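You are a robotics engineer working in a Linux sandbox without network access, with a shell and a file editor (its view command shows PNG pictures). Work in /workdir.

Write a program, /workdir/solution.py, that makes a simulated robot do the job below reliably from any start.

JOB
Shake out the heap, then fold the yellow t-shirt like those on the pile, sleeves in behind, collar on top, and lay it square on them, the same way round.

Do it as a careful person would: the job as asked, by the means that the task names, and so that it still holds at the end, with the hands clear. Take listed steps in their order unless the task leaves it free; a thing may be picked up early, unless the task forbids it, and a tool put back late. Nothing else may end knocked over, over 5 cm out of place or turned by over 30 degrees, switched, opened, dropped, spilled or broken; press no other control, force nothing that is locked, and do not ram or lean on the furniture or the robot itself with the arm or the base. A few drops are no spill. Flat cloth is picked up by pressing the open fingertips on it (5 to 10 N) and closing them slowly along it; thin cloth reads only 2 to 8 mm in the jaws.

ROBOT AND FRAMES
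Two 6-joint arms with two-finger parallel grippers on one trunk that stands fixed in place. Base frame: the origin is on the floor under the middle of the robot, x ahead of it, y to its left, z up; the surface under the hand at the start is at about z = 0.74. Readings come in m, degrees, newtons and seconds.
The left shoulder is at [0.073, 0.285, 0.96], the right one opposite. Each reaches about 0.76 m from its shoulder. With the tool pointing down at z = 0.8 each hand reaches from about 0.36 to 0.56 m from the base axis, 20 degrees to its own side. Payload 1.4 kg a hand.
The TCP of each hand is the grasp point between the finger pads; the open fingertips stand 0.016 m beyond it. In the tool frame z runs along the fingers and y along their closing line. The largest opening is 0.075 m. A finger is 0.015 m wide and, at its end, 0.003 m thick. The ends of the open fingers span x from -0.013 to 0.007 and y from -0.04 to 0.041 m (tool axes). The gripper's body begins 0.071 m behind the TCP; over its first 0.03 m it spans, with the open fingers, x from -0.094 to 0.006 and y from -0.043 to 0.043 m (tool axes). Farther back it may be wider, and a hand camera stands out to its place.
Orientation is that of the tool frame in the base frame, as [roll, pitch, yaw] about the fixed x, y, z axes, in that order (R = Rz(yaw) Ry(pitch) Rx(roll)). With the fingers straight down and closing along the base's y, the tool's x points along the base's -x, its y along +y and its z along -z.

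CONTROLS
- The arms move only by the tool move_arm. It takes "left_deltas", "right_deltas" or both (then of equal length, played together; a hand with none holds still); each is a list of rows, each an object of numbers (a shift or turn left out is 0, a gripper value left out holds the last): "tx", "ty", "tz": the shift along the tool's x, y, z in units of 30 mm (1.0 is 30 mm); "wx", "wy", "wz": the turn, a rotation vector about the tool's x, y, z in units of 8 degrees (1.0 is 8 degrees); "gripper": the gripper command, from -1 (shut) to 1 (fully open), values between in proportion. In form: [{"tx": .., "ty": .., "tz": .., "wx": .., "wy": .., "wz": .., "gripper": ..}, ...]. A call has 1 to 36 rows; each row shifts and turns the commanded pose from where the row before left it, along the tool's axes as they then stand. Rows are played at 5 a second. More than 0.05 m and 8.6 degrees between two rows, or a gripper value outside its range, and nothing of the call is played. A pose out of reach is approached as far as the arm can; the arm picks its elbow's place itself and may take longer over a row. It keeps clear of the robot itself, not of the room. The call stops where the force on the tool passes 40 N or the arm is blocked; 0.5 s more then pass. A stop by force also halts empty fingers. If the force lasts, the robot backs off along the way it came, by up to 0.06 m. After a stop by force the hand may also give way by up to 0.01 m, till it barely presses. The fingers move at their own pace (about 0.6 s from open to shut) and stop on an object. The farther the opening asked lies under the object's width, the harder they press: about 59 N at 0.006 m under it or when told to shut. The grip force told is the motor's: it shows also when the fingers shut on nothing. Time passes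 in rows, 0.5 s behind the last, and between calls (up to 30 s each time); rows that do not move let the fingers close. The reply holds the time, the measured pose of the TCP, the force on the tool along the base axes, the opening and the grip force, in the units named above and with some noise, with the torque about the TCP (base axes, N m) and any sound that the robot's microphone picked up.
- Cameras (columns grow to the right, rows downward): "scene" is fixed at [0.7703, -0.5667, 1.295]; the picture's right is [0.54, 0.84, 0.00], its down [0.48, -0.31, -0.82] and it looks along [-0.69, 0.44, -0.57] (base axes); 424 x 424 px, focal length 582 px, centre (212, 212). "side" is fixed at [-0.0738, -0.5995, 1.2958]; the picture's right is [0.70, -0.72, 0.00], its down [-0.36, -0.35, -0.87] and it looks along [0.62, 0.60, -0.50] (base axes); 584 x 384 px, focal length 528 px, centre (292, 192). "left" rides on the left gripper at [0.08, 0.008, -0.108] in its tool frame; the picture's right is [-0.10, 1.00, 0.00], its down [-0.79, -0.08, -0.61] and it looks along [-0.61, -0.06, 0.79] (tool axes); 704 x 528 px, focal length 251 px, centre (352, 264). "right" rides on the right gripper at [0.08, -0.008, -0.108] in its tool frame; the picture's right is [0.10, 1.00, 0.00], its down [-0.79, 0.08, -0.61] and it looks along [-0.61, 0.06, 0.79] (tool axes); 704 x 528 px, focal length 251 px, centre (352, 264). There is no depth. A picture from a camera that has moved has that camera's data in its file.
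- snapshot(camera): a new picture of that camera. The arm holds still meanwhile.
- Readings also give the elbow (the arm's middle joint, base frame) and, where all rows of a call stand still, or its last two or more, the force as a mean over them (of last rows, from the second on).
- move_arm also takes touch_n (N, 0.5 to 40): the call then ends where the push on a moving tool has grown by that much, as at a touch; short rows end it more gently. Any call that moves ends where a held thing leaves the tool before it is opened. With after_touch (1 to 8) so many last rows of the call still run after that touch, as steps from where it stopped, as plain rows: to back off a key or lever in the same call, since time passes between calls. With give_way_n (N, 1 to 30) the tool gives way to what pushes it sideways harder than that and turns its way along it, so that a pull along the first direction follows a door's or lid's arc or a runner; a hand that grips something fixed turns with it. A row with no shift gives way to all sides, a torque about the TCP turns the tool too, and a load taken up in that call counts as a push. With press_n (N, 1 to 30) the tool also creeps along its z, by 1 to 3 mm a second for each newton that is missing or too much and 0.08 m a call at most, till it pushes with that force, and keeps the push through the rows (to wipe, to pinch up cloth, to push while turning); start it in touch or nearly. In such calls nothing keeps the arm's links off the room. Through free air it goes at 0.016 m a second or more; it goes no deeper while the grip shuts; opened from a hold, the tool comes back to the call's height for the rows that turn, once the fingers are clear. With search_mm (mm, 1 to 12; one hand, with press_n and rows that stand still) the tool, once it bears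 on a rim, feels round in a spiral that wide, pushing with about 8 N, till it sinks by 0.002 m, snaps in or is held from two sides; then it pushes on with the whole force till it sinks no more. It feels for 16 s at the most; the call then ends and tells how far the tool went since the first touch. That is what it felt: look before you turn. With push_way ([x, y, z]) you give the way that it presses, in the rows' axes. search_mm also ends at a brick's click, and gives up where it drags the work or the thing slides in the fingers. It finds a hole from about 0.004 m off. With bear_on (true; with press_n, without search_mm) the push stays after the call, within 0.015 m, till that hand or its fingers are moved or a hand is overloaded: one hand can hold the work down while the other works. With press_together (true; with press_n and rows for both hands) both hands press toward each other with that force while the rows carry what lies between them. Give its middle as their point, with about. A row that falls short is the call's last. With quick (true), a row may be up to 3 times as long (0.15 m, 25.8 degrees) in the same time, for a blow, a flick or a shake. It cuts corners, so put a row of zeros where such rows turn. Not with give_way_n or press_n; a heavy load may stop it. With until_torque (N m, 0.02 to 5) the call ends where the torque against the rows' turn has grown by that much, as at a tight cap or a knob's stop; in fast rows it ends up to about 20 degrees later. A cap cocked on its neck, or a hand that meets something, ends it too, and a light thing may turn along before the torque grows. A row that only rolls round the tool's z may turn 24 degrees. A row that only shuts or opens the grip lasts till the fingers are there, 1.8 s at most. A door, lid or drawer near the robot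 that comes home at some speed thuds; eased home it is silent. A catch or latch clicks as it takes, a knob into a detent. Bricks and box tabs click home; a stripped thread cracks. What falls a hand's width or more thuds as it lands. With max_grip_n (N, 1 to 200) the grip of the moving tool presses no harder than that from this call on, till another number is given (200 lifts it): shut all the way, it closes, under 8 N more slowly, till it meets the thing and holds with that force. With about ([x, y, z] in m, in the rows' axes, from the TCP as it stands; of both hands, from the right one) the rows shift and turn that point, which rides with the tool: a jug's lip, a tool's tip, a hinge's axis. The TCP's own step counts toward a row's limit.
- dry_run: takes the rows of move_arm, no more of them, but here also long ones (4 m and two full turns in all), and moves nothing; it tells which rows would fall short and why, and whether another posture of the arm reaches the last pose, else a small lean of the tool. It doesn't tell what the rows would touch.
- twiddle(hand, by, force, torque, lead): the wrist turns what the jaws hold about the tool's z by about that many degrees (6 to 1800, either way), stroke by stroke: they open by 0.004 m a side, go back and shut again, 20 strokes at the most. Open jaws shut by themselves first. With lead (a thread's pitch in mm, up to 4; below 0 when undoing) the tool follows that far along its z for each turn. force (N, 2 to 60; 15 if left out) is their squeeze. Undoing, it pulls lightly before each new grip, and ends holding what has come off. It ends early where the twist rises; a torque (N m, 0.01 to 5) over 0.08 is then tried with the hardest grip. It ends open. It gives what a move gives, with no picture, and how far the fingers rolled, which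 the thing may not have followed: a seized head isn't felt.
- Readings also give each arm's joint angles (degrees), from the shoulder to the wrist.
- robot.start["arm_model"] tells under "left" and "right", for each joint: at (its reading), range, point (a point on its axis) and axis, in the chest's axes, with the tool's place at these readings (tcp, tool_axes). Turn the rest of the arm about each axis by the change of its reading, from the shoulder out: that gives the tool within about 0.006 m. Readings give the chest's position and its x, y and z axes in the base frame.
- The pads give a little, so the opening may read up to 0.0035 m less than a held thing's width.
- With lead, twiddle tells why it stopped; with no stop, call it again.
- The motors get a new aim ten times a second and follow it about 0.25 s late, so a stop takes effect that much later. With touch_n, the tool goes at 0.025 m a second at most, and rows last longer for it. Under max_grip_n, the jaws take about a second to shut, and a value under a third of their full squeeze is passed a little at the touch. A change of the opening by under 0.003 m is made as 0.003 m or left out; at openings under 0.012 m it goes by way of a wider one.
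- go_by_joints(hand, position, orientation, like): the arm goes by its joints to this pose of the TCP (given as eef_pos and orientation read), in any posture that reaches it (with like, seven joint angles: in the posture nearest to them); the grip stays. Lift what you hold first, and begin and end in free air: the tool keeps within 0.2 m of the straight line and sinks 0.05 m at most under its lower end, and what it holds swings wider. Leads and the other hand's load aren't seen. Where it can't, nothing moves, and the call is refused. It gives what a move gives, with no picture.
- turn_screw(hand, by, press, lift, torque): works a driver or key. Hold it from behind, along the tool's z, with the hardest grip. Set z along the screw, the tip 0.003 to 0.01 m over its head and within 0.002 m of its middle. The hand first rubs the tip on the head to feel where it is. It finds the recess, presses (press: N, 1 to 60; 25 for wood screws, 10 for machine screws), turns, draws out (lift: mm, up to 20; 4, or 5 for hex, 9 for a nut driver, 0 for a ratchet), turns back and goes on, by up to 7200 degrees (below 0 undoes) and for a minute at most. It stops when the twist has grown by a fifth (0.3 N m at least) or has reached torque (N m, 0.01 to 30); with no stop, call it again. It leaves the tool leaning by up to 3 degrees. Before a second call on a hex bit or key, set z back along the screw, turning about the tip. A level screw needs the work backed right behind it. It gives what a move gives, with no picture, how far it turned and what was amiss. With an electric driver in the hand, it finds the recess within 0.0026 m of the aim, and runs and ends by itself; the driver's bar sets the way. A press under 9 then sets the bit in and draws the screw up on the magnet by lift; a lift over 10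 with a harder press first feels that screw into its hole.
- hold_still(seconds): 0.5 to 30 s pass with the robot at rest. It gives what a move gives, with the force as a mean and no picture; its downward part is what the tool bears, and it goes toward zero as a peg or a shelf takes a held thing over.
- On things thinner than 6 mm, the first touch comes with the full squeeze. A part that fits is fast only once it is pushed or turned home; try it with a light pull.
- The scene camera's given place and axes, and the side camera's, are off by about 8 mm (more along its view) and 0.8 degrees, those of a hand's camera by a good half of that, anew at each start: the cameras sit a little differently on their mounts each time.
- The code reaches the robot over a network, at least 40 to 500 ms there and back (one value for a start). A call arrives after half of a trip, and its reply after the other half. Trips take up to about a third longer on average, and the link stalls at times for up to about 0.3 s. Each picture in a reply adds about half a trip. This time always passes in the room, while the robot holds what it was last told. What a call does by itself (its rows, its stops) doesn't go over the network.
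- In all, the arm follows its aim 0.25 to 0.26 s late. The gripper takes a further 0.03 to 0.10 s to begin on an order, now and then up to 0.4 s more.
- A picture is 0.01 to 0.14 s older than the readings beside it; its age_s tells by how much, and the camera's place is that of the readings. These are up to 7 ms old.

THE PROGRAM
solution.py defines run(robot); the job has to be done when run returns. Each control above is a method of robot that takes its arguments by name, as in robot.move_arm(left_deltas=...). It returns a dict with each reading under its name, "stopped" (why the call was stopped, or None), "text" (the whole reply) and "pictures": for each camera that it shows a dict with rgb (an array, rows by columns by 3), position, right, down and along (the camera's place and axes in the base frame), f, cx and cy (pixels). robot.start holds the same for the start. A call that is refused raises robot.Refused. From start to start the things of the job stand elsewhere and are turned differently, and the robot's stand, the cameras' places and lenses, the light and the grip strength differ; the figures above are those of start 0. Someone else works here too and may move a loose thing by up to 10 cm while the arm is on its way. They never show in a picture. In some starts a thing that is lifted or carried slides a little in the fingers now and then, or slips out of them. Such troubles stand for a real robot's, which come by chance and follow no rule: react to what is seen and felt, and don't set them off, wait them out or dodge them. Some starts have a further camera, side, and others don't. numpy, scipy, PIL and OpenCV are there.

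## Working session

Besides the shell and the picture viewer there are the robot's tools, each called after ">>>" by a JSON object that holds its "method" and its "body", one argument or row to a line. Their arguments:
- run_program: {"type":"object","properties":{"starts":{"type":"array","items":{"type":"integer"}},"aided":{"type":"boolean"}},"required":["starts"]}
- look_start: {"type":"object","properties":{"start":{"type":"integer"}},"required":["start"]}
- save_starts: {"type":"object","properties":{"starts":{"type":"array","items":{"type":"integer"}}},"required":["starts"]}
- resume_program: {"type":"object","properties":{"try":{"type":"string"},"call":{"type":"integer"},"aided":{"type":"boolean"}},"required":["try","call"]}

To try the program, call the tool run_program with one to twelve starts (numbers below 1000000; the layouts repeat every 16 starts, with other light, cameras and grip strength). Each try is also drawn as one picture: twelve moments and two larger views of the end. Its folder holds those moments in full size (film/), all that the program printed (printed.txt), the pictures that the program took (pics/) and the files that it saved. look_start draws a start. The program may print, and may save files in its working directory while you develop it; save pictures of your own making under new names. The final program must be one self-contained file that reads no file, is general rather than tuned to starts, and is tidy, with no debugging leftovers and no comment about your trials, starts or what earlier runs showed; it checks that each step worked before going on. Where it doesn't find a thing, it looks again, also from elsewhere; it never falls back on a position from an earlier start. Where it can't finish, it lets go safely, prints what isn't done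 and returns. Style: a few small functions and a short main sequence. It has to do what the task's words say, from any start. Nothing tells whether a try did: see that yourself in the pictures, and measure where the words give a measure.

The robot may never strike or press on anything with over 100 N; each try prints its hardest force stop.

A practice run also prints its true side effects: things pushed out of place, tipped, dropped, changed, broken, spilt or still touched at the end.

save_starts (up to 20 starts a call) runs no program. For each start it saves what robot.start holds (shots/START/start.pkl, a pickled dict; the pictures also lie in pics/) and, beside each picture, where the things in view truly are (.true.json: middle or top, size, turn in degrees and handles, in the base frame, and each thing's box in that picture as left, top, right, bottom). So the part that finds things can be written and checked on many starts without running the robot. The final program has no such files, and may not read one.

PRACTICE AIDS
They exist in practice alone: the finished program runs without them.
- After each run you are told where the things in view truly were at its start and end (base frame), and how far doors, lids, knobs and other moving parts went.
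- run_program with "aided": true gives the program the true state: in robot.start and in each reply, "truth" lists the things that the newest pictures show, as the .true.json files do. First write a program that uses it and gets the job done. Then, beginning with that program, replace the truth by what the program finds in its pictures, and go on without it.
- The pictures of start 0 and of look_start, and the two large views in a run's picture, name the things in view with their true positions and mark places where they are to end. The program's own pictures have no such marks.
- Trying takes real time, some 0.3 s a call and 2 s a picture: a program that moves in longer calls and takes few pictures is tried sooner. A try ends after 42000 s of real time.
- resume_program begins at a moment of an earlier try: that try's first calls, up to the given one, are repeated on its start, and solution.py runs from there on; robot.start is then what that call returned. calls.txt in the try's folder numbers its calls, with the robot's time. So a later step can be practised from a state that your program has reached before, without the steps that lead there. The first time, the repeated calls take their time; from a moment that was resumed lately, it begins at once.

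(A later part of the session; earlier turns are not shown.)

```bash
cd /workdir; cat src/d_see.py; cat src/e_scene.py
```

```text
# ---------------------------------------------------------------- seeing
# Places on the table are complex numbers x + iy. Pictures are redrawn as maps of the table top,
# whose rows run along x and whose columns run along y.

CELL, MAP_CORNER, MAP_SHAPE = 0.002, -0.8j, (400, 620)
MAP = MAP_CORNER + CELL * (np.arange(MAP_SHAPE[0])[:, None] + 1j * np.arange(MAP_SHAPE[1]))


def towards(degrees):
    return np.exp(1j * np.radians(degrees))


def read_map(values, places):
    cells = (np.ravel(places) - MAP_CORNER) / CELL
    return map_coordinates(values, [cells.real, cells.imag], np.float32, order=1, mode="nearest").reshape(np.shape(places))


def disc(diameter):
    return cv2.getStructuringElement(cv2.MORPH_ELLIPSE, (2 * round(diameter / CELL / 2) + 1,) * 2)


def largest_patch(mask):
    count, labels, stats, _ = cv2.connectedComponentsWithStats(np.uint8(mask), connectivity=4)
    return labels == 1 + stats[1:, cv2.CC_STAT_AREA].argmax() if count > 1 else np.zeros(mask.shape, bool)


def yellow(rgb):
    hue, saturation, value = cv2.split(cv2.cvtColor(cv2.GaussianBlur(rgb, (3, 3), 0), cv2.COLOR_RGB2HSV))
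    return (hue >= 11) & (hue <= 29) & (saturation > 135) & (value > 25)


def pink(rgb):
    red, green, blue = cv2.split(np.log(cv2.GaussianBlur(np.float32(rgb), (3, 3), 0) + 8))
    return (red - green > 0.2) & (red + blue - 2 * green > 0.3) & (red > 4)


def table_map(view, height=TABLE + 0.003):
    """The picture as seen from above at this height, and where the table is really in sight."""
    seen = np.float32((np.dstack([MAP.real, MAP.imag, np.full(MAP_SHAPE, height)]) - view.place) @ view.axes)
    pixels = np.float32(view.f * seen[..., :2] / np.maximum(seen[..., 2:], 1e-3) + view.centre)
    free = np.uint8(~gripper_mask(view) | (view.rgb.max(2) > 110) | yellow(view.rgb) | pink(view.rgb))
    free = cv2.erode(free, np.ones((5, 5)))
    return cv2.remap(view.rgb, pixels, None, cv2.INTER_LINEAR), cv2.remap(free, pixels, None, cv2.INTER_NEAREST) > 0


def mosaic(maps):
    """One map out of several, each filling the gaps of those before it."""
    whole = np.zeros(MAP_SHAPE + (3,), np.uint8)
    for rgb, seen in maps[::-1]:
        whole[seen] = rgb[seen]
    return whole


def bare_table(rgb, seen):
    """The plain, pale ground round the shirt, with the shirt's own place."""
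    light = np.log(cv2.GaussianBlur(np.float32(rgb), (0, 0), 1.2) + 8)
    even = cv2.morphologyEx(light, cv2.MORPH_GRADIENT, np.ones((5, 5))).max(2) < 0.12
    plain = cv2.morphologyEx(np.uint8(seen & even & (np.ptp(light, axis=2) < 0.4) & (rgb.max(2) > 90)),
                             cv2.MORPH_OPEN, disc(0.05))
    return largest_patch(plain | cv2.dilate(np.uint8(largest_patch(yellow(rgb) & seen)), disc(0.05)))


def trace(corners, step=0.004):
    """Evenly spaced points along a line that runs anticlockwise, over their outward normals."""
    length = np.r_[0, np.cumsum(abs(np.diff(corners)))]
    along = np.arange(step / 2, length[-1], step)
    ahead = np.interp(along + step, length, corners) - np.interp(along - step, length, corners)
    return np.array([np.interp(along, length, corners), -1j * ahead / np.maximum(abs(ahead), 1e-9)])


def outline(mask):
    contours = cv2.findContours(np.uint8(mask), cv2.RETR_EXTERNAL, cv2.CHAIN_APPROX_NONE)[0]
    columns, rows = max(contours, key=len)[:, 0].T
    corners = np.convolve(np.pad(MAP[rows, columns], (2, 3), "wrap"), np.ones(5) / 5, "valid")
    points, normals = trace(corners, 0.003)
    return np.array([points + normals * CELL / 2, normals])


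class Fit(namedtuple("Fit", "origin way share")):
    """Where a pattern lies and points, and what share of it was found there."""

    def at(self, points):
        return self.origin + self.way * points

    def own(self, places):
        return (places - self.origin) / self.way


def match(edge, pattern, headings=(-180, 180)):
    """Lay a pattern, or a part of one, on an outline so that as much of it as possible coincides."""
    def spread(points, normals):
        return np.c_[points.real, points.imag, 0.012 * normals.real, 0.012 * normals.imag]

    def guess(way):
        i, j = np.nonzero((edge[1, ::2, None] * np.conj(way * pattern[1, ::2])).real > 0.92)
        votes = edge[0, ::2][i] - way * pattern[0, ::2][j]
        low = edge[0].mean() - 0.6 - 0.6j
        tally = np.histogram2d((votes - low).real, (votes - low).imag, 200, [[0, 1.2]] * 2)[0]
        tally = cv2.GaussianBlur(tally, (0, 0), 1.0)
        return Fit(low + 0.006 * (complex(*np.unravel_index(tally.argmax(), tally.shape)) + 0.5 + 0.5j), way, tally.max())

    def refine(fit):
        for scale in np.geomspace(0.015, 0.005, 8):
            points = fit.at(pattern[0])
            distance, nearest = tree.query(spread(points, fit.way * pattern[1]))
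            goals, normals = edge[:, nearest]
            weight, middle = 1 / (1 + (distance / scale) ** 2), points.mean()
            terms = (np.array([1 + 0 * points, 1j + 0 * points, 1j * (points - middle), goals - points]) * normals.conj()).real
            x, y, spin = np.linalg.lstsq((terms[:3] * weight).T, terms[3] * weight, rcond=0.003)[0]
            fit = Fit(middle + (fit.origin - middle) * np.exp(1j * spin) + x + 1j * y, fit.way * np.exp(1j * spin),
                      np.mean(1 / (1 + (distance / 0.01) ** 4)))
        return fit

    tree = cKDTree(spread(*edge))
    guesses = sorted(map(guess, towards(np.arange(*headings, 6))), key=lambda fit: -fit.share)
    fits = [fit if abs(fit.way - first.way) < 0.35 else fit._replace(share=0) for first in guesses[:10] for fit in [refine(first)]]
    return max(fits, key=lambda fit: fit.share)


# ---------------------------------------------------------------- the shirt's pattern
# From between the collar's tips; real parts point away from the hem, imaginary parts to the left.

NECK, SHOULDER_END, SLEEVE_END = -0.017 + 0.066j, -0.046 + 0.137j, -0.109 + 0.246j
CUFF_END, ARMPIT, HEM_END = -0.194 + 0.198j, -0.18 + 0.163j, -0.42 + 0.155j
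COLLAR = [NECK.conjugate(), -0.052j, -0.009 - 0.03j, -0.011, -0.009 + 0.03j, 0.052j, NECK]
SLEEVE = [SHOULDER_END, SLEEVE_END, CUFF_END, ARMPIT]


def mirrored(corners):
    return list(np.conj(corners[::-1]))


def both_sides(side):
    return trace(mirrored(side) + COLLAR + side + [np.conj(side[-1])])


HALF_LENGTH = 0.215
FLANK = [-0.21 + 0.16j, -0.38 + 0.155j]
FLAT = np.hstack([trace([SHOULDER_END.conjugate()] + COLLAR + [SHOULDER_END]), trace(FLANK), trace(mirrored(FLANK))])
LEFT_TOP = trace(COLLAR + SLEEVE)
RIGHT_TOP = trace(mirrored(SLEEVE) + COLLAR)
HEM = trace([HEM_END + 0.12 + 0.004j, HEM_END, HEM_END.conjugate(), HEM_END.conjugate() + 0.12 - 0.004j])
STRIP = both_sides([-0.022 + 0.076j, -0.423 + 0.078j])
FOLDED = both_sides([-0.022 + 0.087j, -0.208 + 0.085j, -0.215 + 0.05j])


def stray(edge, fit, pattern):
    """The greatest distance between an outline and a pattern laid on it."""
    distances = abs(edge[0][:, None] - fit.at(pattern[0]))
    return max(distances.min(0).max(), distances.min(1).max())


def neckline(rgb, shirt):
    """The deep round seam that only the collar's front has: how dark it shows, and its centre."""
    light = np.log(cv2.GaussianBlur(np.float32(rgb[..., :2]).sum(2), (0, 0), 0.6) + 8)
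    light[~yellow(rgb)] = np.nan
    centres = shirt.at(np.arange(-0.03, 0.026, 0.0015)[:, None] + 1j * np.arange(-0.036, 0.037, 0.0015)).ravel()
    arcs = -shirt.way * np.arange(0.035, 0.066, 0.0025)[:, None] * towards(np.linspace(-60, 60, 48))
    rings = read_map(light, centres[:, None, None] + arcs)
    darker = np.nan_to_num((rings[:, :-4] + rings[:, 4:]) / 2 - rings[:, 2:-2])
    all_along = np.sort(darker.reshape(len(centres), -1, 6, 8).mean(3))[..., 1].max(1)
    return all_along.max(), centres[all_along.argmax()]


# ---------------------------------------------------------------- the table and what is on it

PILE_TOP, PILE_SIZE = TABLE + 0.042, np.array([0.229, 0.189])
OVER_PILE = {"left": [0.27, 0.06, 1.135, 27, 11, -110], "right": [0.30, -0.425, 1.115, 22, 26, -110]}
OVER_SHIRT = [0.38, -0.04, 1.115, 28, -30, 105]
PARKED = {"left": np.array([0.3, 0.33, 1.05, 15, 0, 0]), "right": np.array([0.26, -0.55, 1.05, 15, 0, 0])}


def flat(position):
    return complex(*position[:2])


def unit(way):
    return way / abs(way)


def area(mask):
    return mask.sum() * CELL ** 2


def distance_to(mask):
    """Distance to a region of the map; below zero within it."""
    return CELL * (distance_transform_edt(~mask) - distance_transform_edt(mask))


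class Scene:
    """What the hand cameras have shown of the table."""

    def __init__(self):
        self.bare, self.pile, self.obstacles = np.zeros(MAP_SHAPE, bool), None, []
        self.collar_drift = -0.007   # how far to the left the collar is expected to swing in the last fold

    def look(self, rig):
        """Find the shirt and the pile, from other places too if need be."""
        for shift in ([0, 0], [0.05, 0.06], [0.03, -0.06]):
            aside = np.r_[shift, 0, 0, 0, 0]
            rig.move(*travel(rig, self, {hand: OVER_PILE[hand] + aside for hand in HANDS}, WIDE_OPEN))
            over_pile, right = rig.see("left"), rig.see("right")
            rig.move({"left": OVER_SHIRT + aside})
            if self.find([right, rig.see("left"), over_pile]):
                return self.map_free_room()
        raise Interrupted("the yellow t-shirt or the pile is not in sight")

    def find(self, views):
        self.views, self.maps = views, [table_map(view) for view in views]
        self.seen_by = {"right": largest_patch(yellow(mosaic(self.maps))),
                        "left": largest_patch(yellow(mosaic(self.maps[1:] + self.maps[:1])))}
        self.shirt = self.seen_by["left"] & self.seen_by["right"]
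        top = largest_patch(pink(self.at_height(PILE_TOP - 0.007)))
        if area(top) > 0.028:
            self.pile = match(outline(top), FOLDED)
        return self.pile is not None and area(self.shirt) > 0.005

    def at_height(self, height):
        return mosaic([table_map(view, height) for view in self.views[::-1]])

    def map_free_room(self):
        self.bare |= np.any([bare_table(*one) for one in self.maps], 0)
        beside = self.pile.own(MAP) + HALF_LENGTH / 2
        self.to_pile = distance_to((abs(beside.real) < 0.115) & (abs(beside.imag) < 0.1))
        free = cv2.morphologyEx(np.uint8(self.bare | (self.to_pile < 0.05)), cv2.MORPH_CLOSE, disc(0.02))
        in_the_way = cv2.morphologyEx(free, cv2.MORPH_OPEN, disc(0.12)) == 0
        self.to_things = distance_to(in_the_way & (MAP.real > 0.3) & (MAP.imag < 0.25))
        to_edge = distance_to(in_the_way & (MAP.real <= 0.3))
        self.crowding = np.max([0 * to_edge, 0.015 - self.to_things, 0.4 * (0.01 - to_edge), 0.015 - self.to_pile], 0)
        self.obstacles = [(self.to_pile, PILE_TOP, 0), (self.to_things, 1.0, 0.25)]

    def collar(self, shirt):
        """The place between the collar's tips, or None unless the collar shows its front."""
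        darkness, centres = map(np.array, zip(*(neckline(rgb, shirt) for rgb, _ in self.maps)))
        LOG(RIG[0], 'neckline', darkness)
        if darkness.mean() > 0.033:
            below = centres[darkness > 0.033].mean() - 0.045 * shirt.way
            return self.edge_from("right", below, shirt.way) + 0.011 * shirt.way

    def edge_from(self, hand, inside, way):
        """Where a line from within the shirt leaves it, as this hand's camera sees it."""
        line = inside + way * np.arange(0, 0.3, 0.001)
        return line[np.argmax(read_map(np.float32(self.seen_by[hand]), line) < 0.5)]

    def on_cloth(self, place):
        inner = MAP[cv2.erode(np.uint8(self.shirt), disc(0.02)) > 0]
        return inner[abs(inner - place).argmin()]

    def awkward(self, hand, places):
        """By how much places on the table lie too near or too far for a pinch of this hand."""
        away = abs(places - flat(SHOULDER[hand]))
        return np.max([0 * away, away - 0.605, 0.17 - away, 2 * (0.22 - places.real),
                       2 * (0.04 - read_map(self.to_pile, places)), 0.04 - read_map(self.to_things, places)], 0)

    def best_place(self, shape, aim, touched, far, most_turn=30):
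        """Where a shape lies free, with its touched places handy and its far place within the left hand's reach."""
        origins = (np.arange(0.19, 0.355, 0.01)[:, None] + 1j * np.arange(-0.5, 0, 0.01)).reshape(-1, 1, 1)
        turns = np.arange(-most_turn, most_turn + 1, 5)[:, None]

        def at(points):
            return origins + towards(aim + turns) * np.atleast_1d(points)

        rim = trace(np.r_[shape, shape[0]], 0.04)[0]
        excess = [0.8 * read_map(self.crowding, at(np.r_[rim, (rim[::3] + rim.mean()) / 2, rim.mean()])),
                  np.maximum(abs(at(far) - flat(SHOULDER["left"])) - 0.7, 0), 2 * np.maximum(0.22 - at(far).real, 0),
                  *(self.awkward(hand, at(touched[hand])) for hand in HANDS)]
        cost = sum((part ** 2).sum(2) for part in excess)
        cost += (0.0005 * turns.T) ** 2 + (0.05 * abs(origins[:, 0] - 0.22 + 0.2j)) ** 2
        i, j = np.unravel_index(cost.argmin(), cost.shape)
        return Fit(origins[i, 0, 0], towards(aim + turns[j, 0]), cost.min())


# ---------------------------------------------------------------- postures
# Each arm is covered with balls (x, y, z, radius) in the axes of its upper arm, forearm, wrist and tool.

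BALLS = [np.array(part) for part in (
    [[0, 0, 0.1, 0.06], [0, 0, 0.167, 0.057], [0, 0, 0.231, 0.07]],
    [[-0.06, 0, 0.033, 0.104], [0, 0, 0.14, 0.056], [-0.007, 0, 0.206, 0.058], [0.006, 0, 0.252, 0.063]],
    [[0.066, 0, -0.076, 0.047]],
    [[-0.012, 0, -0.025, 0.034], [-0.002, 0.03, -0.07, 0.019], [-0.002, -0.03, -0.07, 0.019], [-0.077, 0.024, -0.082, 0.026],
     [-0.077, -0.024, -0.082, 0.026], [-0.055, 0, -0.17, 0.042], [0.09, 0, -0.138, 0.019], [0.027, 0, -0.143, 0.021]])]
RADII = np.vstack(BALLS)[:, 3]
OF_HAND, BEHIND_FINGERS = slice(8, None), slice(9, None)


def balls(hand, q):
    upper, fore, rest, axes = links(q)
    frames = [(0, turn("y", q[1])), (upper, turn("y", q[1] + q[2] - FOREARM_BEND)),
              (upper + fore, turn("y", q[1] + q[2] + q[3] - 180)), (upper + fore + rest, axes)]
    centres = np.vstack([origin + part[:, :3] @ frame.T for part, (origin, frame) in zip(BALLS, frames)])
    return SHOULDER[hand] + (centres + [0.02, 0, 0]) @ turn("z", q[0]).T


def from_trunk(x, y, z):
    """Distance from the beam that carries the arms, and from their two posts."""
    ahead, above = x - 0.159, abs(z - 0.83) - 0.027
    within = np.minimum(np.maximum(ahead, above), 0) * (abs(y) < 0.44)
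    beam = np.linalg.norm(np.maximum([ahead, abs(y) - 0.44, above], 0), axis=0) + within
    return np.minimum(beam, np.linalg.norm([x - 0.054, abs(y) - 0.3, np.maximum(z - 0.977, 0)], axis=0) - 0.06)


def strain(rig, scene, joints, margin=0.025):
    """By how much the arms go beyond their ranges, into each other and into the things around, in metres."""
    left, right = (balls(hand, rig.as_read(hand, joints[hand])) for hand in HANDS)
    between = np.linalg.norm(left[:, None] - right, axis=2) - RADII[:, None] - RADII
    trunk = from_trunk(*np.vstack([left[OF_HAND], right[OF_HAND]]).T) - np.tile(RADII[OF_HAND], 2)
    tight = np.r_[-between.ravel(), margin - trunk]
    x, y, z = np.vstack([balls(hand, joints[hand])[BEHIND_FINGERS] for hand in HANDS]).T
    things = [np.maximum(read_map(distance, x + 1j * y) + slope * (z - TABLE), z - top)
              for distance, top, slope in scene.obstacles]
    room = np.min(things + [z - TABLE - 0.01], 0) - np.tile(RADII[BEHIND_FINGERS], 2)
    beyond = [0.002 * (np.maximum(JOINT_LOW - q, q - JOINT_HIGH) + 1.5) for q in joints.values()]
    return np.maximum(0, np.concatenate([np.maximum(tight, 0.08 * (tight + 0.02)), 0.002 - room, *beyond]))


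def pointing(closing, lean=0):
    """Axes of a hand that closes along one way and leans from the vertical by a vector in degrees."""
    leaning = Rotation.from_rotvec([np.imag(lean), -np.real(lean), 0], degrees=True).as_matrix()
    return leaning @ turn("z", np.angle(closing, deg=True) - 90) @ DOWN


def postures(rig, scene, places, height, wanted, before=None):
    """Poses with the fingertips at these places and as near the wanted axes as the arms and the room allow.

    They follow on from the poses before; without those, they are for a pinch, with both fingertips level.
    """
    heights = np.broadcast_to(height, len(places))
    tips = {hand: np.array([place.real, place.imag, z]) for (hand, place), z in zip(places.items(), heights)}
    first = np.array([(before[hand] if before else within_reach(hand, pose_of(hand, tips[hand], wanted[hand])))[3:]
                      for hand in tips])
    ideal = np.array([wanted[hand] for hand in tips])

    def poses(change):
        return {hand: np.r_[tips[hand], angles] for hand, angles in zip(tips, first + change.reshape(-1, 3))}

    def misses(change):
        joints = {hand: joints_for(hand, pose) for hand, pose in {**rig.pose, **poses(change)}.items()}
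        axes = np.array([tool_at(hand, joints[hand])[1] for hand in tips])
        twist = axes[:, 0, 1] * ideal[:, 1, 1] - axes[:, 1, 1] * ideal[:, 0, 1]
        return np.r_[300 * strain(rig, scene, joints, 0.025 if before else 0.033), 30 * (not before) * axes[:, 2, 1],
                     (axes - ideal).ravel(), 3 * twist, 0.008 * change]

    tried = []
    for guess in [np.tile([tilt, 0.0, 0.0], len(tips)) for tilt in (0, 25, -20)] + [(first * [0, -1, 0]).ravel()]:
        tried.append(least_squares(misses, guess, x_scale=15.0, max_nfev=30, xtol=1e-3, ftol=1e-3))
        found = min(tried, key=lambda one: one.cost)
        if np.abs(found.fun[:-13 * len(tips)]).max() < 1.5:
            break
    else:
        LOG(rig, 'strained', bool(before), np.round(list(places.values()), 3), np.round(height, 3), np.abs(found.fun).argmax(), np.abs(found.fun).max().round(1), found.x)
        if not before and np.abs(found.fun[:-13 * len(tips)]).max() > 3:
            raise Interrupted("out of reach")
    return poses(found.x)


def travel(rig, scene, goal, opening):
    """Steps that take empty hands to these poses: both at once, or one first if that keeps them clearer."""
    def tightness(route):
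        worst, here = 0, rig.pose
        for stop in route:
            there = {**here, **stop}
            for part in np.linspace(0.1, 1, 10):
                poses = {hand: within_reach(hand, here[hand] + part * (there[hand] - here[hand])) for hand in HANDS}
                worst = max(worst, strain(rig, scene, {hand: joints_for(hand, poses[hand]) for hand in HANDS}).max())
            here = there
        return worst + 0.005 * len(route)

    routes = [[goal]] + [[{hand: poses[hand]}, goal] for poses in (goal, PARKED) for hand in goal]
    first, *rest = min(routes, key=tightness)
    return [{**first, **{hand + "_opening": opening for hand in goal}}, *rest]
```

```bash
cd /workdir; cat src/g_job.py; cat src/h_main.py
```

```text
# ---------------------------------------------------------------- the steps of the job
# Each step is told how often it has just failed, and then pinches at a somewhat different place.

DIAGONAL, HANGING_HEIGHT = 0.485, 0.53


def corner(mask, score, inset):
    """A place just inside the cloth's edge where the score is highest."""
    points = MAP[mask]
    if len(points) < 50:
        raise Interrupted("the cloth is not in sight")
    tip = points[score(points).argmax()]
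    return tip + inset * unit(points[abs(points - tip) < 0.04].mean() - tip + 1e-9)


def trailing_end(rig, scene, hand, inset=0):
    """The left end of the cloth, in a new picture of this hand's camera."""
    view = rig.see(hand)
    if inset: DUMP(rig, 'tip', [view])
    rgb, seen = table_map(view)
    return corner(largest_patch(yellow(rgb) & seen), lambda points: points.imag - 3 * scene.awkward(hand, points), inset)


def take_trailing_end(rig, scene, hand):
    """Pinch the left end of the cloth."""
    above = {hand: rig.pose[hand], **openings([hand], WIDE_OPEN)}
    for inset in (0.018, 0.026, 0.035):
        try:
            return pinch(rig, scene, {hand: trailing_end(rig, scene, hand, inset)}, opening=inset + 0.016)
        except Empty:
            LOG(rig, 'again')
            let_go(rig, scene, [hand])
            rig.move(above)
    raise Empty


def hang_and_trail(rig, scene, y):
    """Shake the shirt from the right hand and draw it down to the right, so that its lowest point trails; return how long it hung."""
    rig.move(raised({"right": rig.pose["right"]}, 0.04),
             {"right": [0.37, y - 0.15, max(1.05, rig.pose["right"][2]), 25, 0, 0], "speed": 0.35},
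             {"right": [0.35, y - 0.1, 1.385, 82, 0, 0], "speed": 0.4}, quick=True)
    shake(rig, ["right"])
    rig.move({"right": [0.36, y, TABLE + HANGING_HEIGHT - 0.01, 60, 0, 0]},
             {"right": [0.34, y - 0.33, TABLE + 0.2, 30, 0, 0], "left": [0.27, y + 0.04, 0.985, 5, 0, 30], "left_opening": WIDE_OPEN})
    return HANGING_HEIGHT + trailing_end(rig, scene, "left").imag - y


def change_ends(rig, scene, y):
    """Let the right hand put down its end of the trailing cloth and take the other, which lies at this y."""
    rig.move({"right": [0.3, rig.pose["right"][1] - 0.1, TABLE + 0.08, 10, 0, 0], "left": PARKED["left"]})
    let_go(rig, scene, ["right"])
    rig.move({"right": [0.26, y - 0.08, 0.985, 5, 0, 0], "right_opening": WIDE_OPEN, "speed": 0.35}, quick=True)
    take_trailing_end(rig, scene, "right")


def take_first_corner(rig, scene, failed, near):
    """Pinch a narrow part of the cloth with the right hand, near a given place if there is one; after a failure, elsewhere."""
    narrow = 1 - cv2.blur(np.float32(scene.shirt), (41, 41))

    def score(points):
        return (read_map(narrow, points) - 4 * abs(points - (near or points)) - 20 * scene.awkward("right", points)
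                + 3 * failed * (points / towards(120 * failed)).real)

    rig.move({"left": PARKED["left"]})
    pinch(rig, scene, {"right": corner(scene.shirt, score, 0.018)}, opening=0.035)


def take_both_ends(rig, scene, place):
    """Let the left hand take the trailing end, and stretch the shirt between the hands."""
    take_trailing_end(rig, scene, "left")
    hold = Hold(rig, scene)
    hold.span = 0.38
    hold.move(*way_up(rig, scene, {"left": rig.pose["left"]}, (0.05, 0.1)), hold.step(place.at(0.16), place.way, TABLE + 0.46))
    hold.stretch(0.6)
    return hold


def shake_out(rig, scene, failed, sleeve):
    """Hang the shirt from a corner and take its lowest point, until the hands hold opposite corners; then spread it."""
    place = scene.best_place([0.25j, -0.25j, 0.3 - 0.17j, 0.3 + 0.17j], 10,
                             {"left": [0.22j, -0.03 + 0.18j, 0.28 + 0.12j], "right": -0.01 - 0.22j}, 0.32 + 0.22j)
    y, long_enough = place.origin.imag + 0.17, DIAGONAL
    take_first_corner(rig, scene, failed, sleeve)
    for strict in [True] * 5 + [False] * 5:
        length = hang_and_trail(rig, scene, y)
        LOG(rig, 'length', round(length, 3))
        if length < (long_enough if strict else DIAGONAL - 0.015):
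            change_ends(rig, scene, y + length - HANGING_HEIGHT)
            long_enough = DIAGONAL
            continue
        hold = take_both_ends(rig, scene, place)
        if hold.span > DIAGONAL - (0.01 if strict else 0.025):
            shake(rig, HANDS)
            return hold.lay(place, (0.32, 0.39), (0.015, 0.08, 0.2), (0, 0.012, 0.1))
        rig.move({"right": [0.37, y - 0.15, 1.25, 50, 0, 0]}, {"left_opening": WIDE_OPEN, "rows": 1}, {"left": PARKED["left"]})
        long_enough += 0.04
    raise Interrupted("the shirt does not shake out")


def spread_by_sleeves(rig, scene, failed, left, right, side):
    """Take this side's sleeve and the other shoulder, and lay the shirt out with its hem toward the robot."""
    hem = np.array([0.155j, -0.155j]) - 0.04j * side
    touched = {"left": [hem[0] - 0.04, 0.02 + 0.16j, 0.26 + 0.24j], "right": [hem[1] - 0.04, 0.3 - 0.25j]}
    place = scene.best_place([*hem, 0.33 - 0.25j, 0.33 + 0.23j], 5, touched, 0.28 + 0.19j)
    hold = take(rig, scene, left, right, opening=0.036 + 0.005 * failed)
    hold.lift(place.at(0.13), place.way, TABLE + 0.52)
    hold.stretch(0.6)
    shake(rig, HANDS)
    hold.lay(place, (-0.02, 0.41), (0, 0.35, 0.2), (0.26, 0.09, 0.2), (0.28, 0.035, 0.1))


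def hem_corner(scene, hand, hem):
    """A place on the hem, half a pinch in from its corner on this hand's side, or more if the pile is in the way."""
    side = 1j if hand == "left" else -1j
    end, outward = hem.at(HEM_END.real + side * HEM_END.imag), hem.way * unit(side - 1)
    tip = corner(scene.seen_by[hand], lambda points: (points / outward).real - 15 * abs(points - end) ** 2, 0)
    for along in np.arange(0.016, 0.05, 0.004):
        place = scene.edge_from(hand, scene.on_cloth(tip + hem.way * (0.02 - side * along)), -hem.way) + 0.01 * hem.way
        if read_map(scene.to_pile, place) > 0.028:
            break
    return place


def lay_flat(rig, scene, failed, left, right, way):
    """Take both corners of the hem and lay the shirt out with its collar away from the robot."""
    shape = [-0.01 + 0.155j, -0.01 - 0.155j, 0.2 - 0.17j, 0.28 - 0.23j, 0.39 - 0.15j, 0.425 - 0.08j, 0.425 + 0.08j, 0.28 + 0.17j]
    place = scene.best_place(shape, 0, {"left": [0.01 + 0.145j, 0.015 + 0.09j], "right": [0.01 - 0.145j, 0.38 + 0.09j]}, 0.41 + 0.15j)
    hold = take(rig, scene, left + (0.005 - 0.015j) * failed * way, right + 0.005 * failed * way,
                closing=1j * way, opening=0.045, inward=0.015)
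    hold.lift(place.at(0.18), place.way, TABLE + 0.55)
    hold.stretch(0.35, 0.015)
    shake(rig, HANDS)
    PEEK(rig, 'hemhang')
    hold.lay(place, (0.42, 0.44), (0.39, 0.37, 0.2), (0.04, 0.03, 0.2), (0, 0.012, 0.1))


def fold_sides(rig, scene, failed, shirt):
    """Lift the shirt by its left fold line and drape it right and back left, so that both sides go under."""
    left, right = (scene.edge_from("left", shirt.at(-0.32), side * shirt.way) for side in (1j, -1j))
    hem = scene.edge_from("left", left + (right - left) / 4, -shirt.way) + (np.arange(0.02, 0.08, 0.002) + 0.02 * failed) * shirt.way
    hem = hem[scene.awkward("left", hem).argmin()]
    shoulder = scene.edge_from("right", shirt.at(-0.12 + 0.083j), shirt.way) - (0.012 + 0.005 * failed) * shirt.way
    place = scene.best_place([-0.03 + 0.09j, -0.03 - 0.09j, 0.4 - 0.09j, 0.4 + 0.09j], 0,
                             {"left": [0.09j, 0.18 + 0.09j, 0.19 + 0.05j], "right": [0.36 + 0.09j, 0.18 - 0.09j]}, -0.1j, 5)
    hold = take(rig, scene, hem, shoulder, closing=1j * shirt.way, turning=place.way / shirt.way, opening=0.045)
    hold.lift(place.at(0.18 + 0.066j), 1j * place.way, TABLE + 0.37)
    hold.stretch(hold.span + 0.035, 0.012)

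    def over(across, height, lean=0, speed=0.15):
        near, far = place.at(0.18 + np.array([-0.5, 0.5]) * hold.span + 1j * across)
        return hold.steps((near + far) / 2, 1j * unit(far - near), TABLE + height, lean, speed)

    half = np.array([0.076, 0.077])
    PEEK(rig, 'sidehang')
    hold.move(*over(0.15 - half, 0.15 + 2 * half, 0, 0.08), *over(-0.02 - half, 2 * half))
    hold.move(*over(0.02 - half, 2 * half - 0.005, 0, 0.1), *over(half - 0.03, 0.04, -30), *over(half, 0.012, -35, 0.06))
    let_go(rig, scene, HANDS)


def pat_down(rig, scene):
    """Press the shirt on the pile lightly along both its sides."""
    for along, across in itertools.product((-0.17, -0.1, -0.06), (0.055j, -0.055j)):
        pose = postures(rig, scene, {"left": scene.pile.at(along + across)}, PILE_TOP + 0.008, {"left": pointing(1j * scene.pile.way)})
        above, = way_up(rig, scene, pose, (0.06,))
        rig.move(*travel(rig, scene, above, PINCH_OPENING), {**pose, "speed": 0.1}, {"rows": 3})
        rig.move(above)


def middle_grips(scene, strip, wider):
    """Places near both edges of the strip's middle, set askew so that its collar will hang midway below them."""
    left, right = (scene.edge_from(hand, strip.at(-HALF_LENGTH), side * strip.way) for hand, side in zip(HANDS, (1j, -1j)))
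    middle = (left + right) / 2
    collar = ((scene.collar(strip) or strip.origin) - middle) / strip.way
    skew = -0.1 * collar.imag - 0.2 * scene.collar_drift
    LOG(RIG[0], 'collar', collar, 'skew', 2 * skew)
    aside = strip.way * (skew + 1j * (max(abs(left - right) / 2 - 0.03, 0.053) + wider))
    return middle + aside, middle - aside


def fold_onto_pile(rig, scene, failed, strip):
    """Lift the strip by its middle and lay it on the pile doubled, the collar's half on top."""
    pile, opening = scene.pile, 0.073
    hold = take(rig, scene, *middle_grips(scene, strip, 0.005 * failed), closing=strip.way, turning=pile.way / strip.way,
                opening=opening, lean=32)
    PEEK(rig, 'pinched')
    hold.span += 0.004
    hold.lean_in(6)
    length = HALF_LENGTH + 0.022 - opening / 2
    hold.lift(hold.middle, hold.way, PILE_TOP + length + 0.04)
    PEEK(rig, 'lifted')
    hold.move(*hold.steps(pile.at(0.015), pile.way, PILE_TOP + length + 0.03, 0, 0.15))
    rig.wait(1.0)
    PEEK(rig, 'halfhang')
    hold.move(*hold.steps(pile.at(0.015), pile.way, PILE_TOP + length + 0.005, 0, 0.06),
              *hold.steps(pile.at(0.031 - length), pile.way, PILE_TOP + 0.04, 15, 0.13),
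              *hold.steps(pile.at(0.011 - length), pile.way, PILE_TOP + 0.018, 15, 0.06))
    PEEK(rig, 'laid')
    let_go(rig, scene, HANDS)
    scene.look(rig)
    cloth = on_pile(scene)
    if cloth is not None:
        scene.collar_drift += 0.7 * (collar_offset(scene, cloth) or 0)
        pat_down(rig, scene)


def take_off_pile(rig, scene, failed, cloth):
    """Lift a badly laid shirt off the pile by its thickest part, to begin anew."""
    pinch(rig, scene, {"left": MAP.flat[distance_to(cloth).argmin()]}, height=PILE_TOP + 0.012 - 0.003 * failed)
    rig.move(raised({"left": rig.pose["left"]}, 0.15))
    put_down(rig, scene)


# ---------------------------------------------------------------- choosing the next step

PATIENCE, TIME_NEEDED = 3000, {take_off_pile: 1100, shake_out: 400}   # seconds for the whole job, and from these steps on


def on_pile(scene):
    """The map of the shirt if it lies on the pile, else None."""
    cloth = largest_patch(yellow(scene.at_height(PILE_TOP + 0.012)))
    if area(cloth & (scene.to_pile > 0.07)) < 0.003 < area(cloth):
        return cloth


def collar_offset(scene, cloth):
    """How far left of the folded shirt's middle its collar lies, or None unless the collar shows its front."""
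    darkness, centre = neckline(scene.at_height(PILE_TOP + 0.025), scene.pile)
    LOG(RIG[0], 'neck %.3f' % darkness, np.round(scene.pile.own(centre), 3))
    if darkness > 0.037:
        return ((centre - MAP[cloth].mean()) / scene.pile.way).imag


def neat(scene, cloth, leeway):
    """Whether the shirt has the pile's edges and size, with nothing sticking out and the collar's front in the middle."""
    edge = scene.pile.own(outline(cloth)[0]) + HALF_LENGTH / 2
    beyond = np.array([[edge.real.max(), edge.imag.max()], [-edge.real.min(), -edge.imag.min()]]) - PILE_SIZE / 2
    body = cv2.morphologyEx(np.uint8(cloth), cv2.MORPH_OPEN, disc(0.04)) > 0
    uncovered = pink(scene.at_height(PILE_TOP - 0.007)) & (scene.to_pile < 0.15)
    collar = collar_offset(scene, cloth)
    worst = max(abs(beyond).max(), abs(beyond.sum(0)).max(), abs(collar or 0), stray(outline(cloth), scene.pile, FOLDED) - 0.006)
    LOG(RIG[0], 'pile stray %.3f uncovered %.4f out %.3f' % (worst, area(uncovered), distance_to(body)[cloth].max()), collar, beyond.ravel())
    return collar is not None and worst < leeway and distance_to(body)[cloth].max() < 0.015 and area(uncovered) < 0.002


def sleeve_grips(scene, top, side):
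    """The handiest places at the end of this side's sleeve and on the other shoulder, the outer ones first."""
    cuff, shoulder = np.linspace(SLEEVE_END, CUFF_END, 6) - 0.005 - 0.016j, np.linspace(SHOULDER_END, NECK, 6)[:4] - 0.017
    for hand, line in zip(HANDS, (cuff, shoulder.conj()) if side > 0 else (shoulder, cuff.conj())):
        places = np.array([scene.on_cloth(place) for place in top.at(line)])
        yield places[np.maximum(scene.awkward(hand, places) + 0.002 * np.arange(len(places)), 0.015).argmin()]


def handy(scene, grips):
    return all(scene.awkward(hand, place) < 0.05 for hand, place in zip(HANDS, grips))


def lies_flat(whole, hem, collar, lenient):
    """Whether both sides and the hem lie straight, with the collar at its full distance from the hem."""
    share, slack = (0.7, 0.025) if lenient else (0.78, 0.014)
    off = hem.own(collar)
    return whole.share > share and hem.share > share - 0.08 and abs(off.real) < slack and abs(off.imag) < 0.05


def possible_steps(scene, done):
    """The steps that suit the way the shirt lies after those done since its shaking, the one nearest to the end first."""
    edge, size = outline(scene.shirt), area(scene.shirt)
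    strip, whole, hem = (match(edge, pattern, (-54, 55)) for pattern in (STRIP, FLAT, HEM))
    left_top, right_top = match(edge, LEFT_TOP, (-80, 40)), match(edge, RIGHT_TOP, (10, 100))
    LOG(RIG[0], 'area %.3f' % area(scene.shirt), *('%s %.2f %d' % (n, f.share, np.angle(f.way, deg=True)) for n, f in dict(whole=whole, near=hem, far=strip, top=left_top, other=right_top).items()), 'stray %.3f' % stray(edge, strip, STRIP))
    if stray(edge, strip, STRIP) < 0.03:
        yield fold_onto_pile, strip._replace(origin=scene.edge_from("right", strip.at(-0.1), strip.way) + 0.011 * strip.way)

    collar = size > 0.105 and (scene.collar(whole) or scene.collar(hem))
    if collar and lies_flat(whole, hem, collar, done.count(lay_flat) > 1):
        yield fold_sides, Fit(collar, unit(collar - hem.at(HEM_END.real)), 1)

    top, sleeve = (left_top, SLEEVE_END) if left_top.share > right_top.share - 0.05 else (right_top, SLEEVE_END.conjugate())
    face_up = collar or (spread_by_sleeves in done and whole.share < 0.78) or (top.share > 0.62 and scene.collar(top))
    corners, just_spread = [hem_corner(scene, hand, hem) for hand in HANDS], spread_by_sleeves in done[-1:]
    if face_up and size > 0.076 and hem.share > (0.6 if just_spread else 0.85) and handy(scene, corners):
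        yield lay_flat, *corners, hem.way

    shoulders, side, least_share = (left_top, 1, 0.62) if top is left_top or collar else (right_top, -1, 0.7)
    grips = list(sleeve_grips(scene, shoulders, side))
    if face_up and shoulders.share > least_share and fold_sides not in done and not just_spread and handy(scene, grips):
        yield spread_by_sleeves, *grips, side

    # Hung from the sleeve that is on the right when its front is up, the shirt comes to lie front up.
    yield shake_out, top.at(SLEEVE_END.conjugate() if face_up else SLEEVE_END if top.share > 0.71 else sleeve)


def next_step(scene, done, failed=()):
    """The next step with its arguments, or None once the shirt lies square on the pile."""
    cloth = on_pile(scene)
    if cloth is not None:
        return None if neat(scene, cloth, 0.016 + 0.003 * min(done.count(fold_onto_pile), 3)) else (take_off_pile, cloth)
    since = list(itertools.takewhile(lambda step: step is not shake_out, done[::-1]))[::-1]
    if not done or take_off_pile in since:
        return shake_out, None
    return next(step for step in possible_steps(scene, since)
                if step[0] is shake_out or max(since.count(step[0]), failed.count(step[0])) < 3)


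def work(rig, scene):
    """Look, do the step that suits what is seen, and look again; return whether the shirt ends square on the pile."""
    done, failed = [], []
    while len(failed) < 9:
        step = [None]
        try:
            if failed:
                put_down(rig, scene)
            scene.look(rig)
            DUMP(rig, 'after_%s' % ('%s!' % (failed[-1] and NAMES[failed[-1].__name__]) if failed else done and NAMES[done[-1].__name__] or None), scene.views)
            step = next_step(scene, done, failed)
            if step is None or rig.reading["t"] + TIME_NEEDED.get(step[0], 0) > PATIENCE:
                return step is None
            if ENOUGH(rig, step[0]): break
            step[0](rig, scene, failed.count(step[0]) % 3, *step[1:])
            done, failed = done + [step[0]], []
        except Interrupted as reason:
            LOG(rig, 'INTERRUPTED', repr(reason))
            failed.append(step[0])
    return False


def run(robot):
    rig, scene = Rig(robot), Scene()
    try:
        calibrate(rig)
        if work(rig, scene):
            return
        put_down(rig, scene)
    except (Interrupted, robot.Refused) as reason:
        print("Stopped:", reason)
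        robot.move_arm(**{hand + "_deltas": [{"gripper": 1.0}] for hand in HANDS})
    print("Not done: the yellow t-shirt does not lie neatly folded on the pile.")
```

```bash
cd /workdir; cat dev/t13.py; cat dev/lib.py; cat dev/exp11.py; cat mk.sh; cat final.py; ls runs/058_start95 | head -50; nproc
```

```text
from lib import *
import lib
d=DIRS[0]; sc=Scene(); ims=[];labs=[]; SC={}
for i,f in enumerate(sorted(glob.glob(d+'/d*_after_*.pkl'))):
    D=load(f); sc.find(D['views']); sc.map_free_room()
    if i+1 not in (3,4,5,6,7,10): continue
    c=.42-.3j; r=.33; n=480; im=ortho(D['views'][1],[c.real,c.imag],.745,r)
    X,Y=np.meshgrid(np.linspace(c.real+r,c.real-r,n),np.linspace(c.imag+r,c.imag-r,n),indexing='ij'); P=X+1j*Y; im[abs(read_map(sc.to_things,P))<.0015]=(0,0,255)
    im[abs(read_map(distance_to(sc.shirt),P))<.0012]=(255,0,0)
    near=list(possible_steps(sc,[spread_by_sleeves,lay_flat,spread_by_sleeves,lay_flat]))[-1][1]; im[abs(P-near)<.005]=(255,255,255)
    class Rg: move=lambda *a:0
    for k in range(int(opt.get('n',3))):
        def pinch(rig,scene,places,**kw):
            p=places['right']; print(i+1,k,np.round(p,3),'things %.3f'%read_map(sc.to_things,p)); cv2.putText(im,str(k),(int((c.imag+r-p.imag)/2/r*n)-4,int((c.real+r-p.real)/2/r*n)+4),0,.5,(0,0,0),2)
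        lib.pinch=pinch; take_first_corner(Rg(),sc,k,near)
    ims.append(im); labs.append(f.split('/')[-1])
mont(ims,'m1.png',3,520,labs)
import sys,os,glob,re,pickle; sys.path.insert(0,'/workdir/dev')
for _f in sorted(glob.glob('/workdir/src/[a-g]_*.py')): exec(compile(open(_f).read(),_f,'exec'))
from mont import mont
LOG=DUMP=WHERE=PEEK=lambda *a,**k:None; RIG=[None]; V={}
def load(f):
    d=pickle.load(open(f,'rb')); d['views']=[View(cv2.imdecode(v[0],1),*v[1:]) for v in d['views']]; return d
def ortho(v,c,z,r=.19,n=480):
    X,Y=np.meshgrid(np.linspace(c[0]+r,c[0]-r,n),np.linspace(c[1]+r,c[1]-r,n),indexing='ij'); P=(np.dstack([X,Y,0*X+z])-v.place)@v.axes
    return cv2.remap(v.rgb,np.float32(v.f*P[...,:2]/P[...,2:]+v.centre),None,cv2.INTER_CUBIC)[...,::-1].copy()
opt=dict((a[1:]+'=').split('=')[:2] for a in sys.argv[1:] if a[0]=='-')
DIRS=sum((sorted(glob.glob('/workdir/runs/%s*'%d)) for d in sys.argv[1:] if d[0]!='-'),[])
def states(kinds):
    for d in DIRS:
        fs=sorted(glob.glob(d+'/d*_after_*.pkl')); want=[f for f in fs if re.fullmatch(kinds,f[:-4].split('after_')[1])]
        sc=Scene()
        for f in (sorted(glob.glob('/workdir/runs/*_start%s/d01_after_None.pkl'%re.search(r'start(\d+)',d).group(1)))[-1:]+want if want else []):
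            D=load(f); sc.find(D['views']); sc.map_free_room()
            if f in want: yield '%s/%s'%(re.search(r'start(\d+)',d).group(1),f.split('/')[-1][1:3]),sc,D
def calls_of(d):
    fh=open(d+'/calls.pkl','rb'); L=[]
    try:
        while 1: L.append(pickle.load(fh))
    except Exception: return L
def rig_of(d,reading):
    r=Rig.__new__(Rig); r.reading=reading; r.errors=pickle.load(open(sorted(glob.glob(d+'/d*.pkl'))[0],'rb'))['errors']; return r
def pat_down(rig, scene): pass
def resumed2(rig):
    k = re.search(r'start(\d+)', os.getcwd()).group(1)
    if int(k) < 76: return resumed(rig)
    scene = Scene()
    for f in sorted(glob.glob('/workdir/runs/048_start%s/d0[1-4]*.pkl' % k)):
        D = load_dump(f); rig.errors, rig.mount = D['errors'], D['mount']; scene.find(D['views']); scene.map_free_room()
    rig.anchor(); scene.look(rig); return scene
def main(rig):
    q = open('/workdir/dev/queue.txt').read().splitlines(); V.update(eval(q[0])); open('/workdir/dev/queue.txt', 'w').write('\n'.join(q[1:] or q))
    scene = resumed2(rig); LOG(rig, V); DUMP(rig, 'after_start', scene.views)
    done = [shake_out, spread_by_sleeves, lay_flat]
    for k in range(V.get('steps', 1)):
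        step = next_step(scene, done)
        if step is None or step[0].__name__ in V.get('not', ('shake_out', 'take_off_pile')): break
        step[0](rig, scene, V.get('failed', 0), *step[1:]); done.append(step[0])
        if step[0] is not fold_onto_pile: scene.look(rig)
        DUMP(rig, 'after_' + NAMES[step[0].__name__], scene.views)
    LOG(rig, next_step(scene, done) and 'more')
def run(robot):
    rig = RIG[0] = Rig(Spy(robot))
    try: main(rig)
    except Exception as e:
        LOG(rig, traceback.format_exc()); print(repr(e)[:150])
#!/bin/sh
cd /workdir; cat src/[a-g]_*.py dev/dbg.py dev/$1.py > solution.py
"""Build the tidy solution.py from src (dev hooks stripped)."""
import glob,re,sys
s=''.join(open(f).read() for f in sorted(glob.glob('/workdir/src/[a-h]_*.py')))
s=''.join(l for l in s.splitlines(True) if not re.search(r'\b(LOG|DUMP|PEEK|WHERE|ENOUGH)\(',l))
s=s.replace('Refused as refusal:','Refused:').replace('except Interrupted as reason:','except Interrupted:')
compile(s,'solution.py','exec')
open(sys.argv[1] if len(sys.argv)>1 else '/workdir/solution.py','w').write(s)
calls.txt
d01_after_None.pkl
d02_after_shake.pkl
d03_after_sleeves.pkl
d04_after_flat.pkl
d05_after_sleeves.pkl
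d06_after_flat.pkl
d07_after_sleeves.pkl
d08_after_shake.pkl
d09_after_shake.pkl
d10_after_sleeves.pkl
d11_after_shake.pkl
d12_after_sleeves.pkl
d13_after_shake.pkl
d14_after_sleeves.pkl
film
film.png
log.txt
pics
printed.txt
solution.py
2
```

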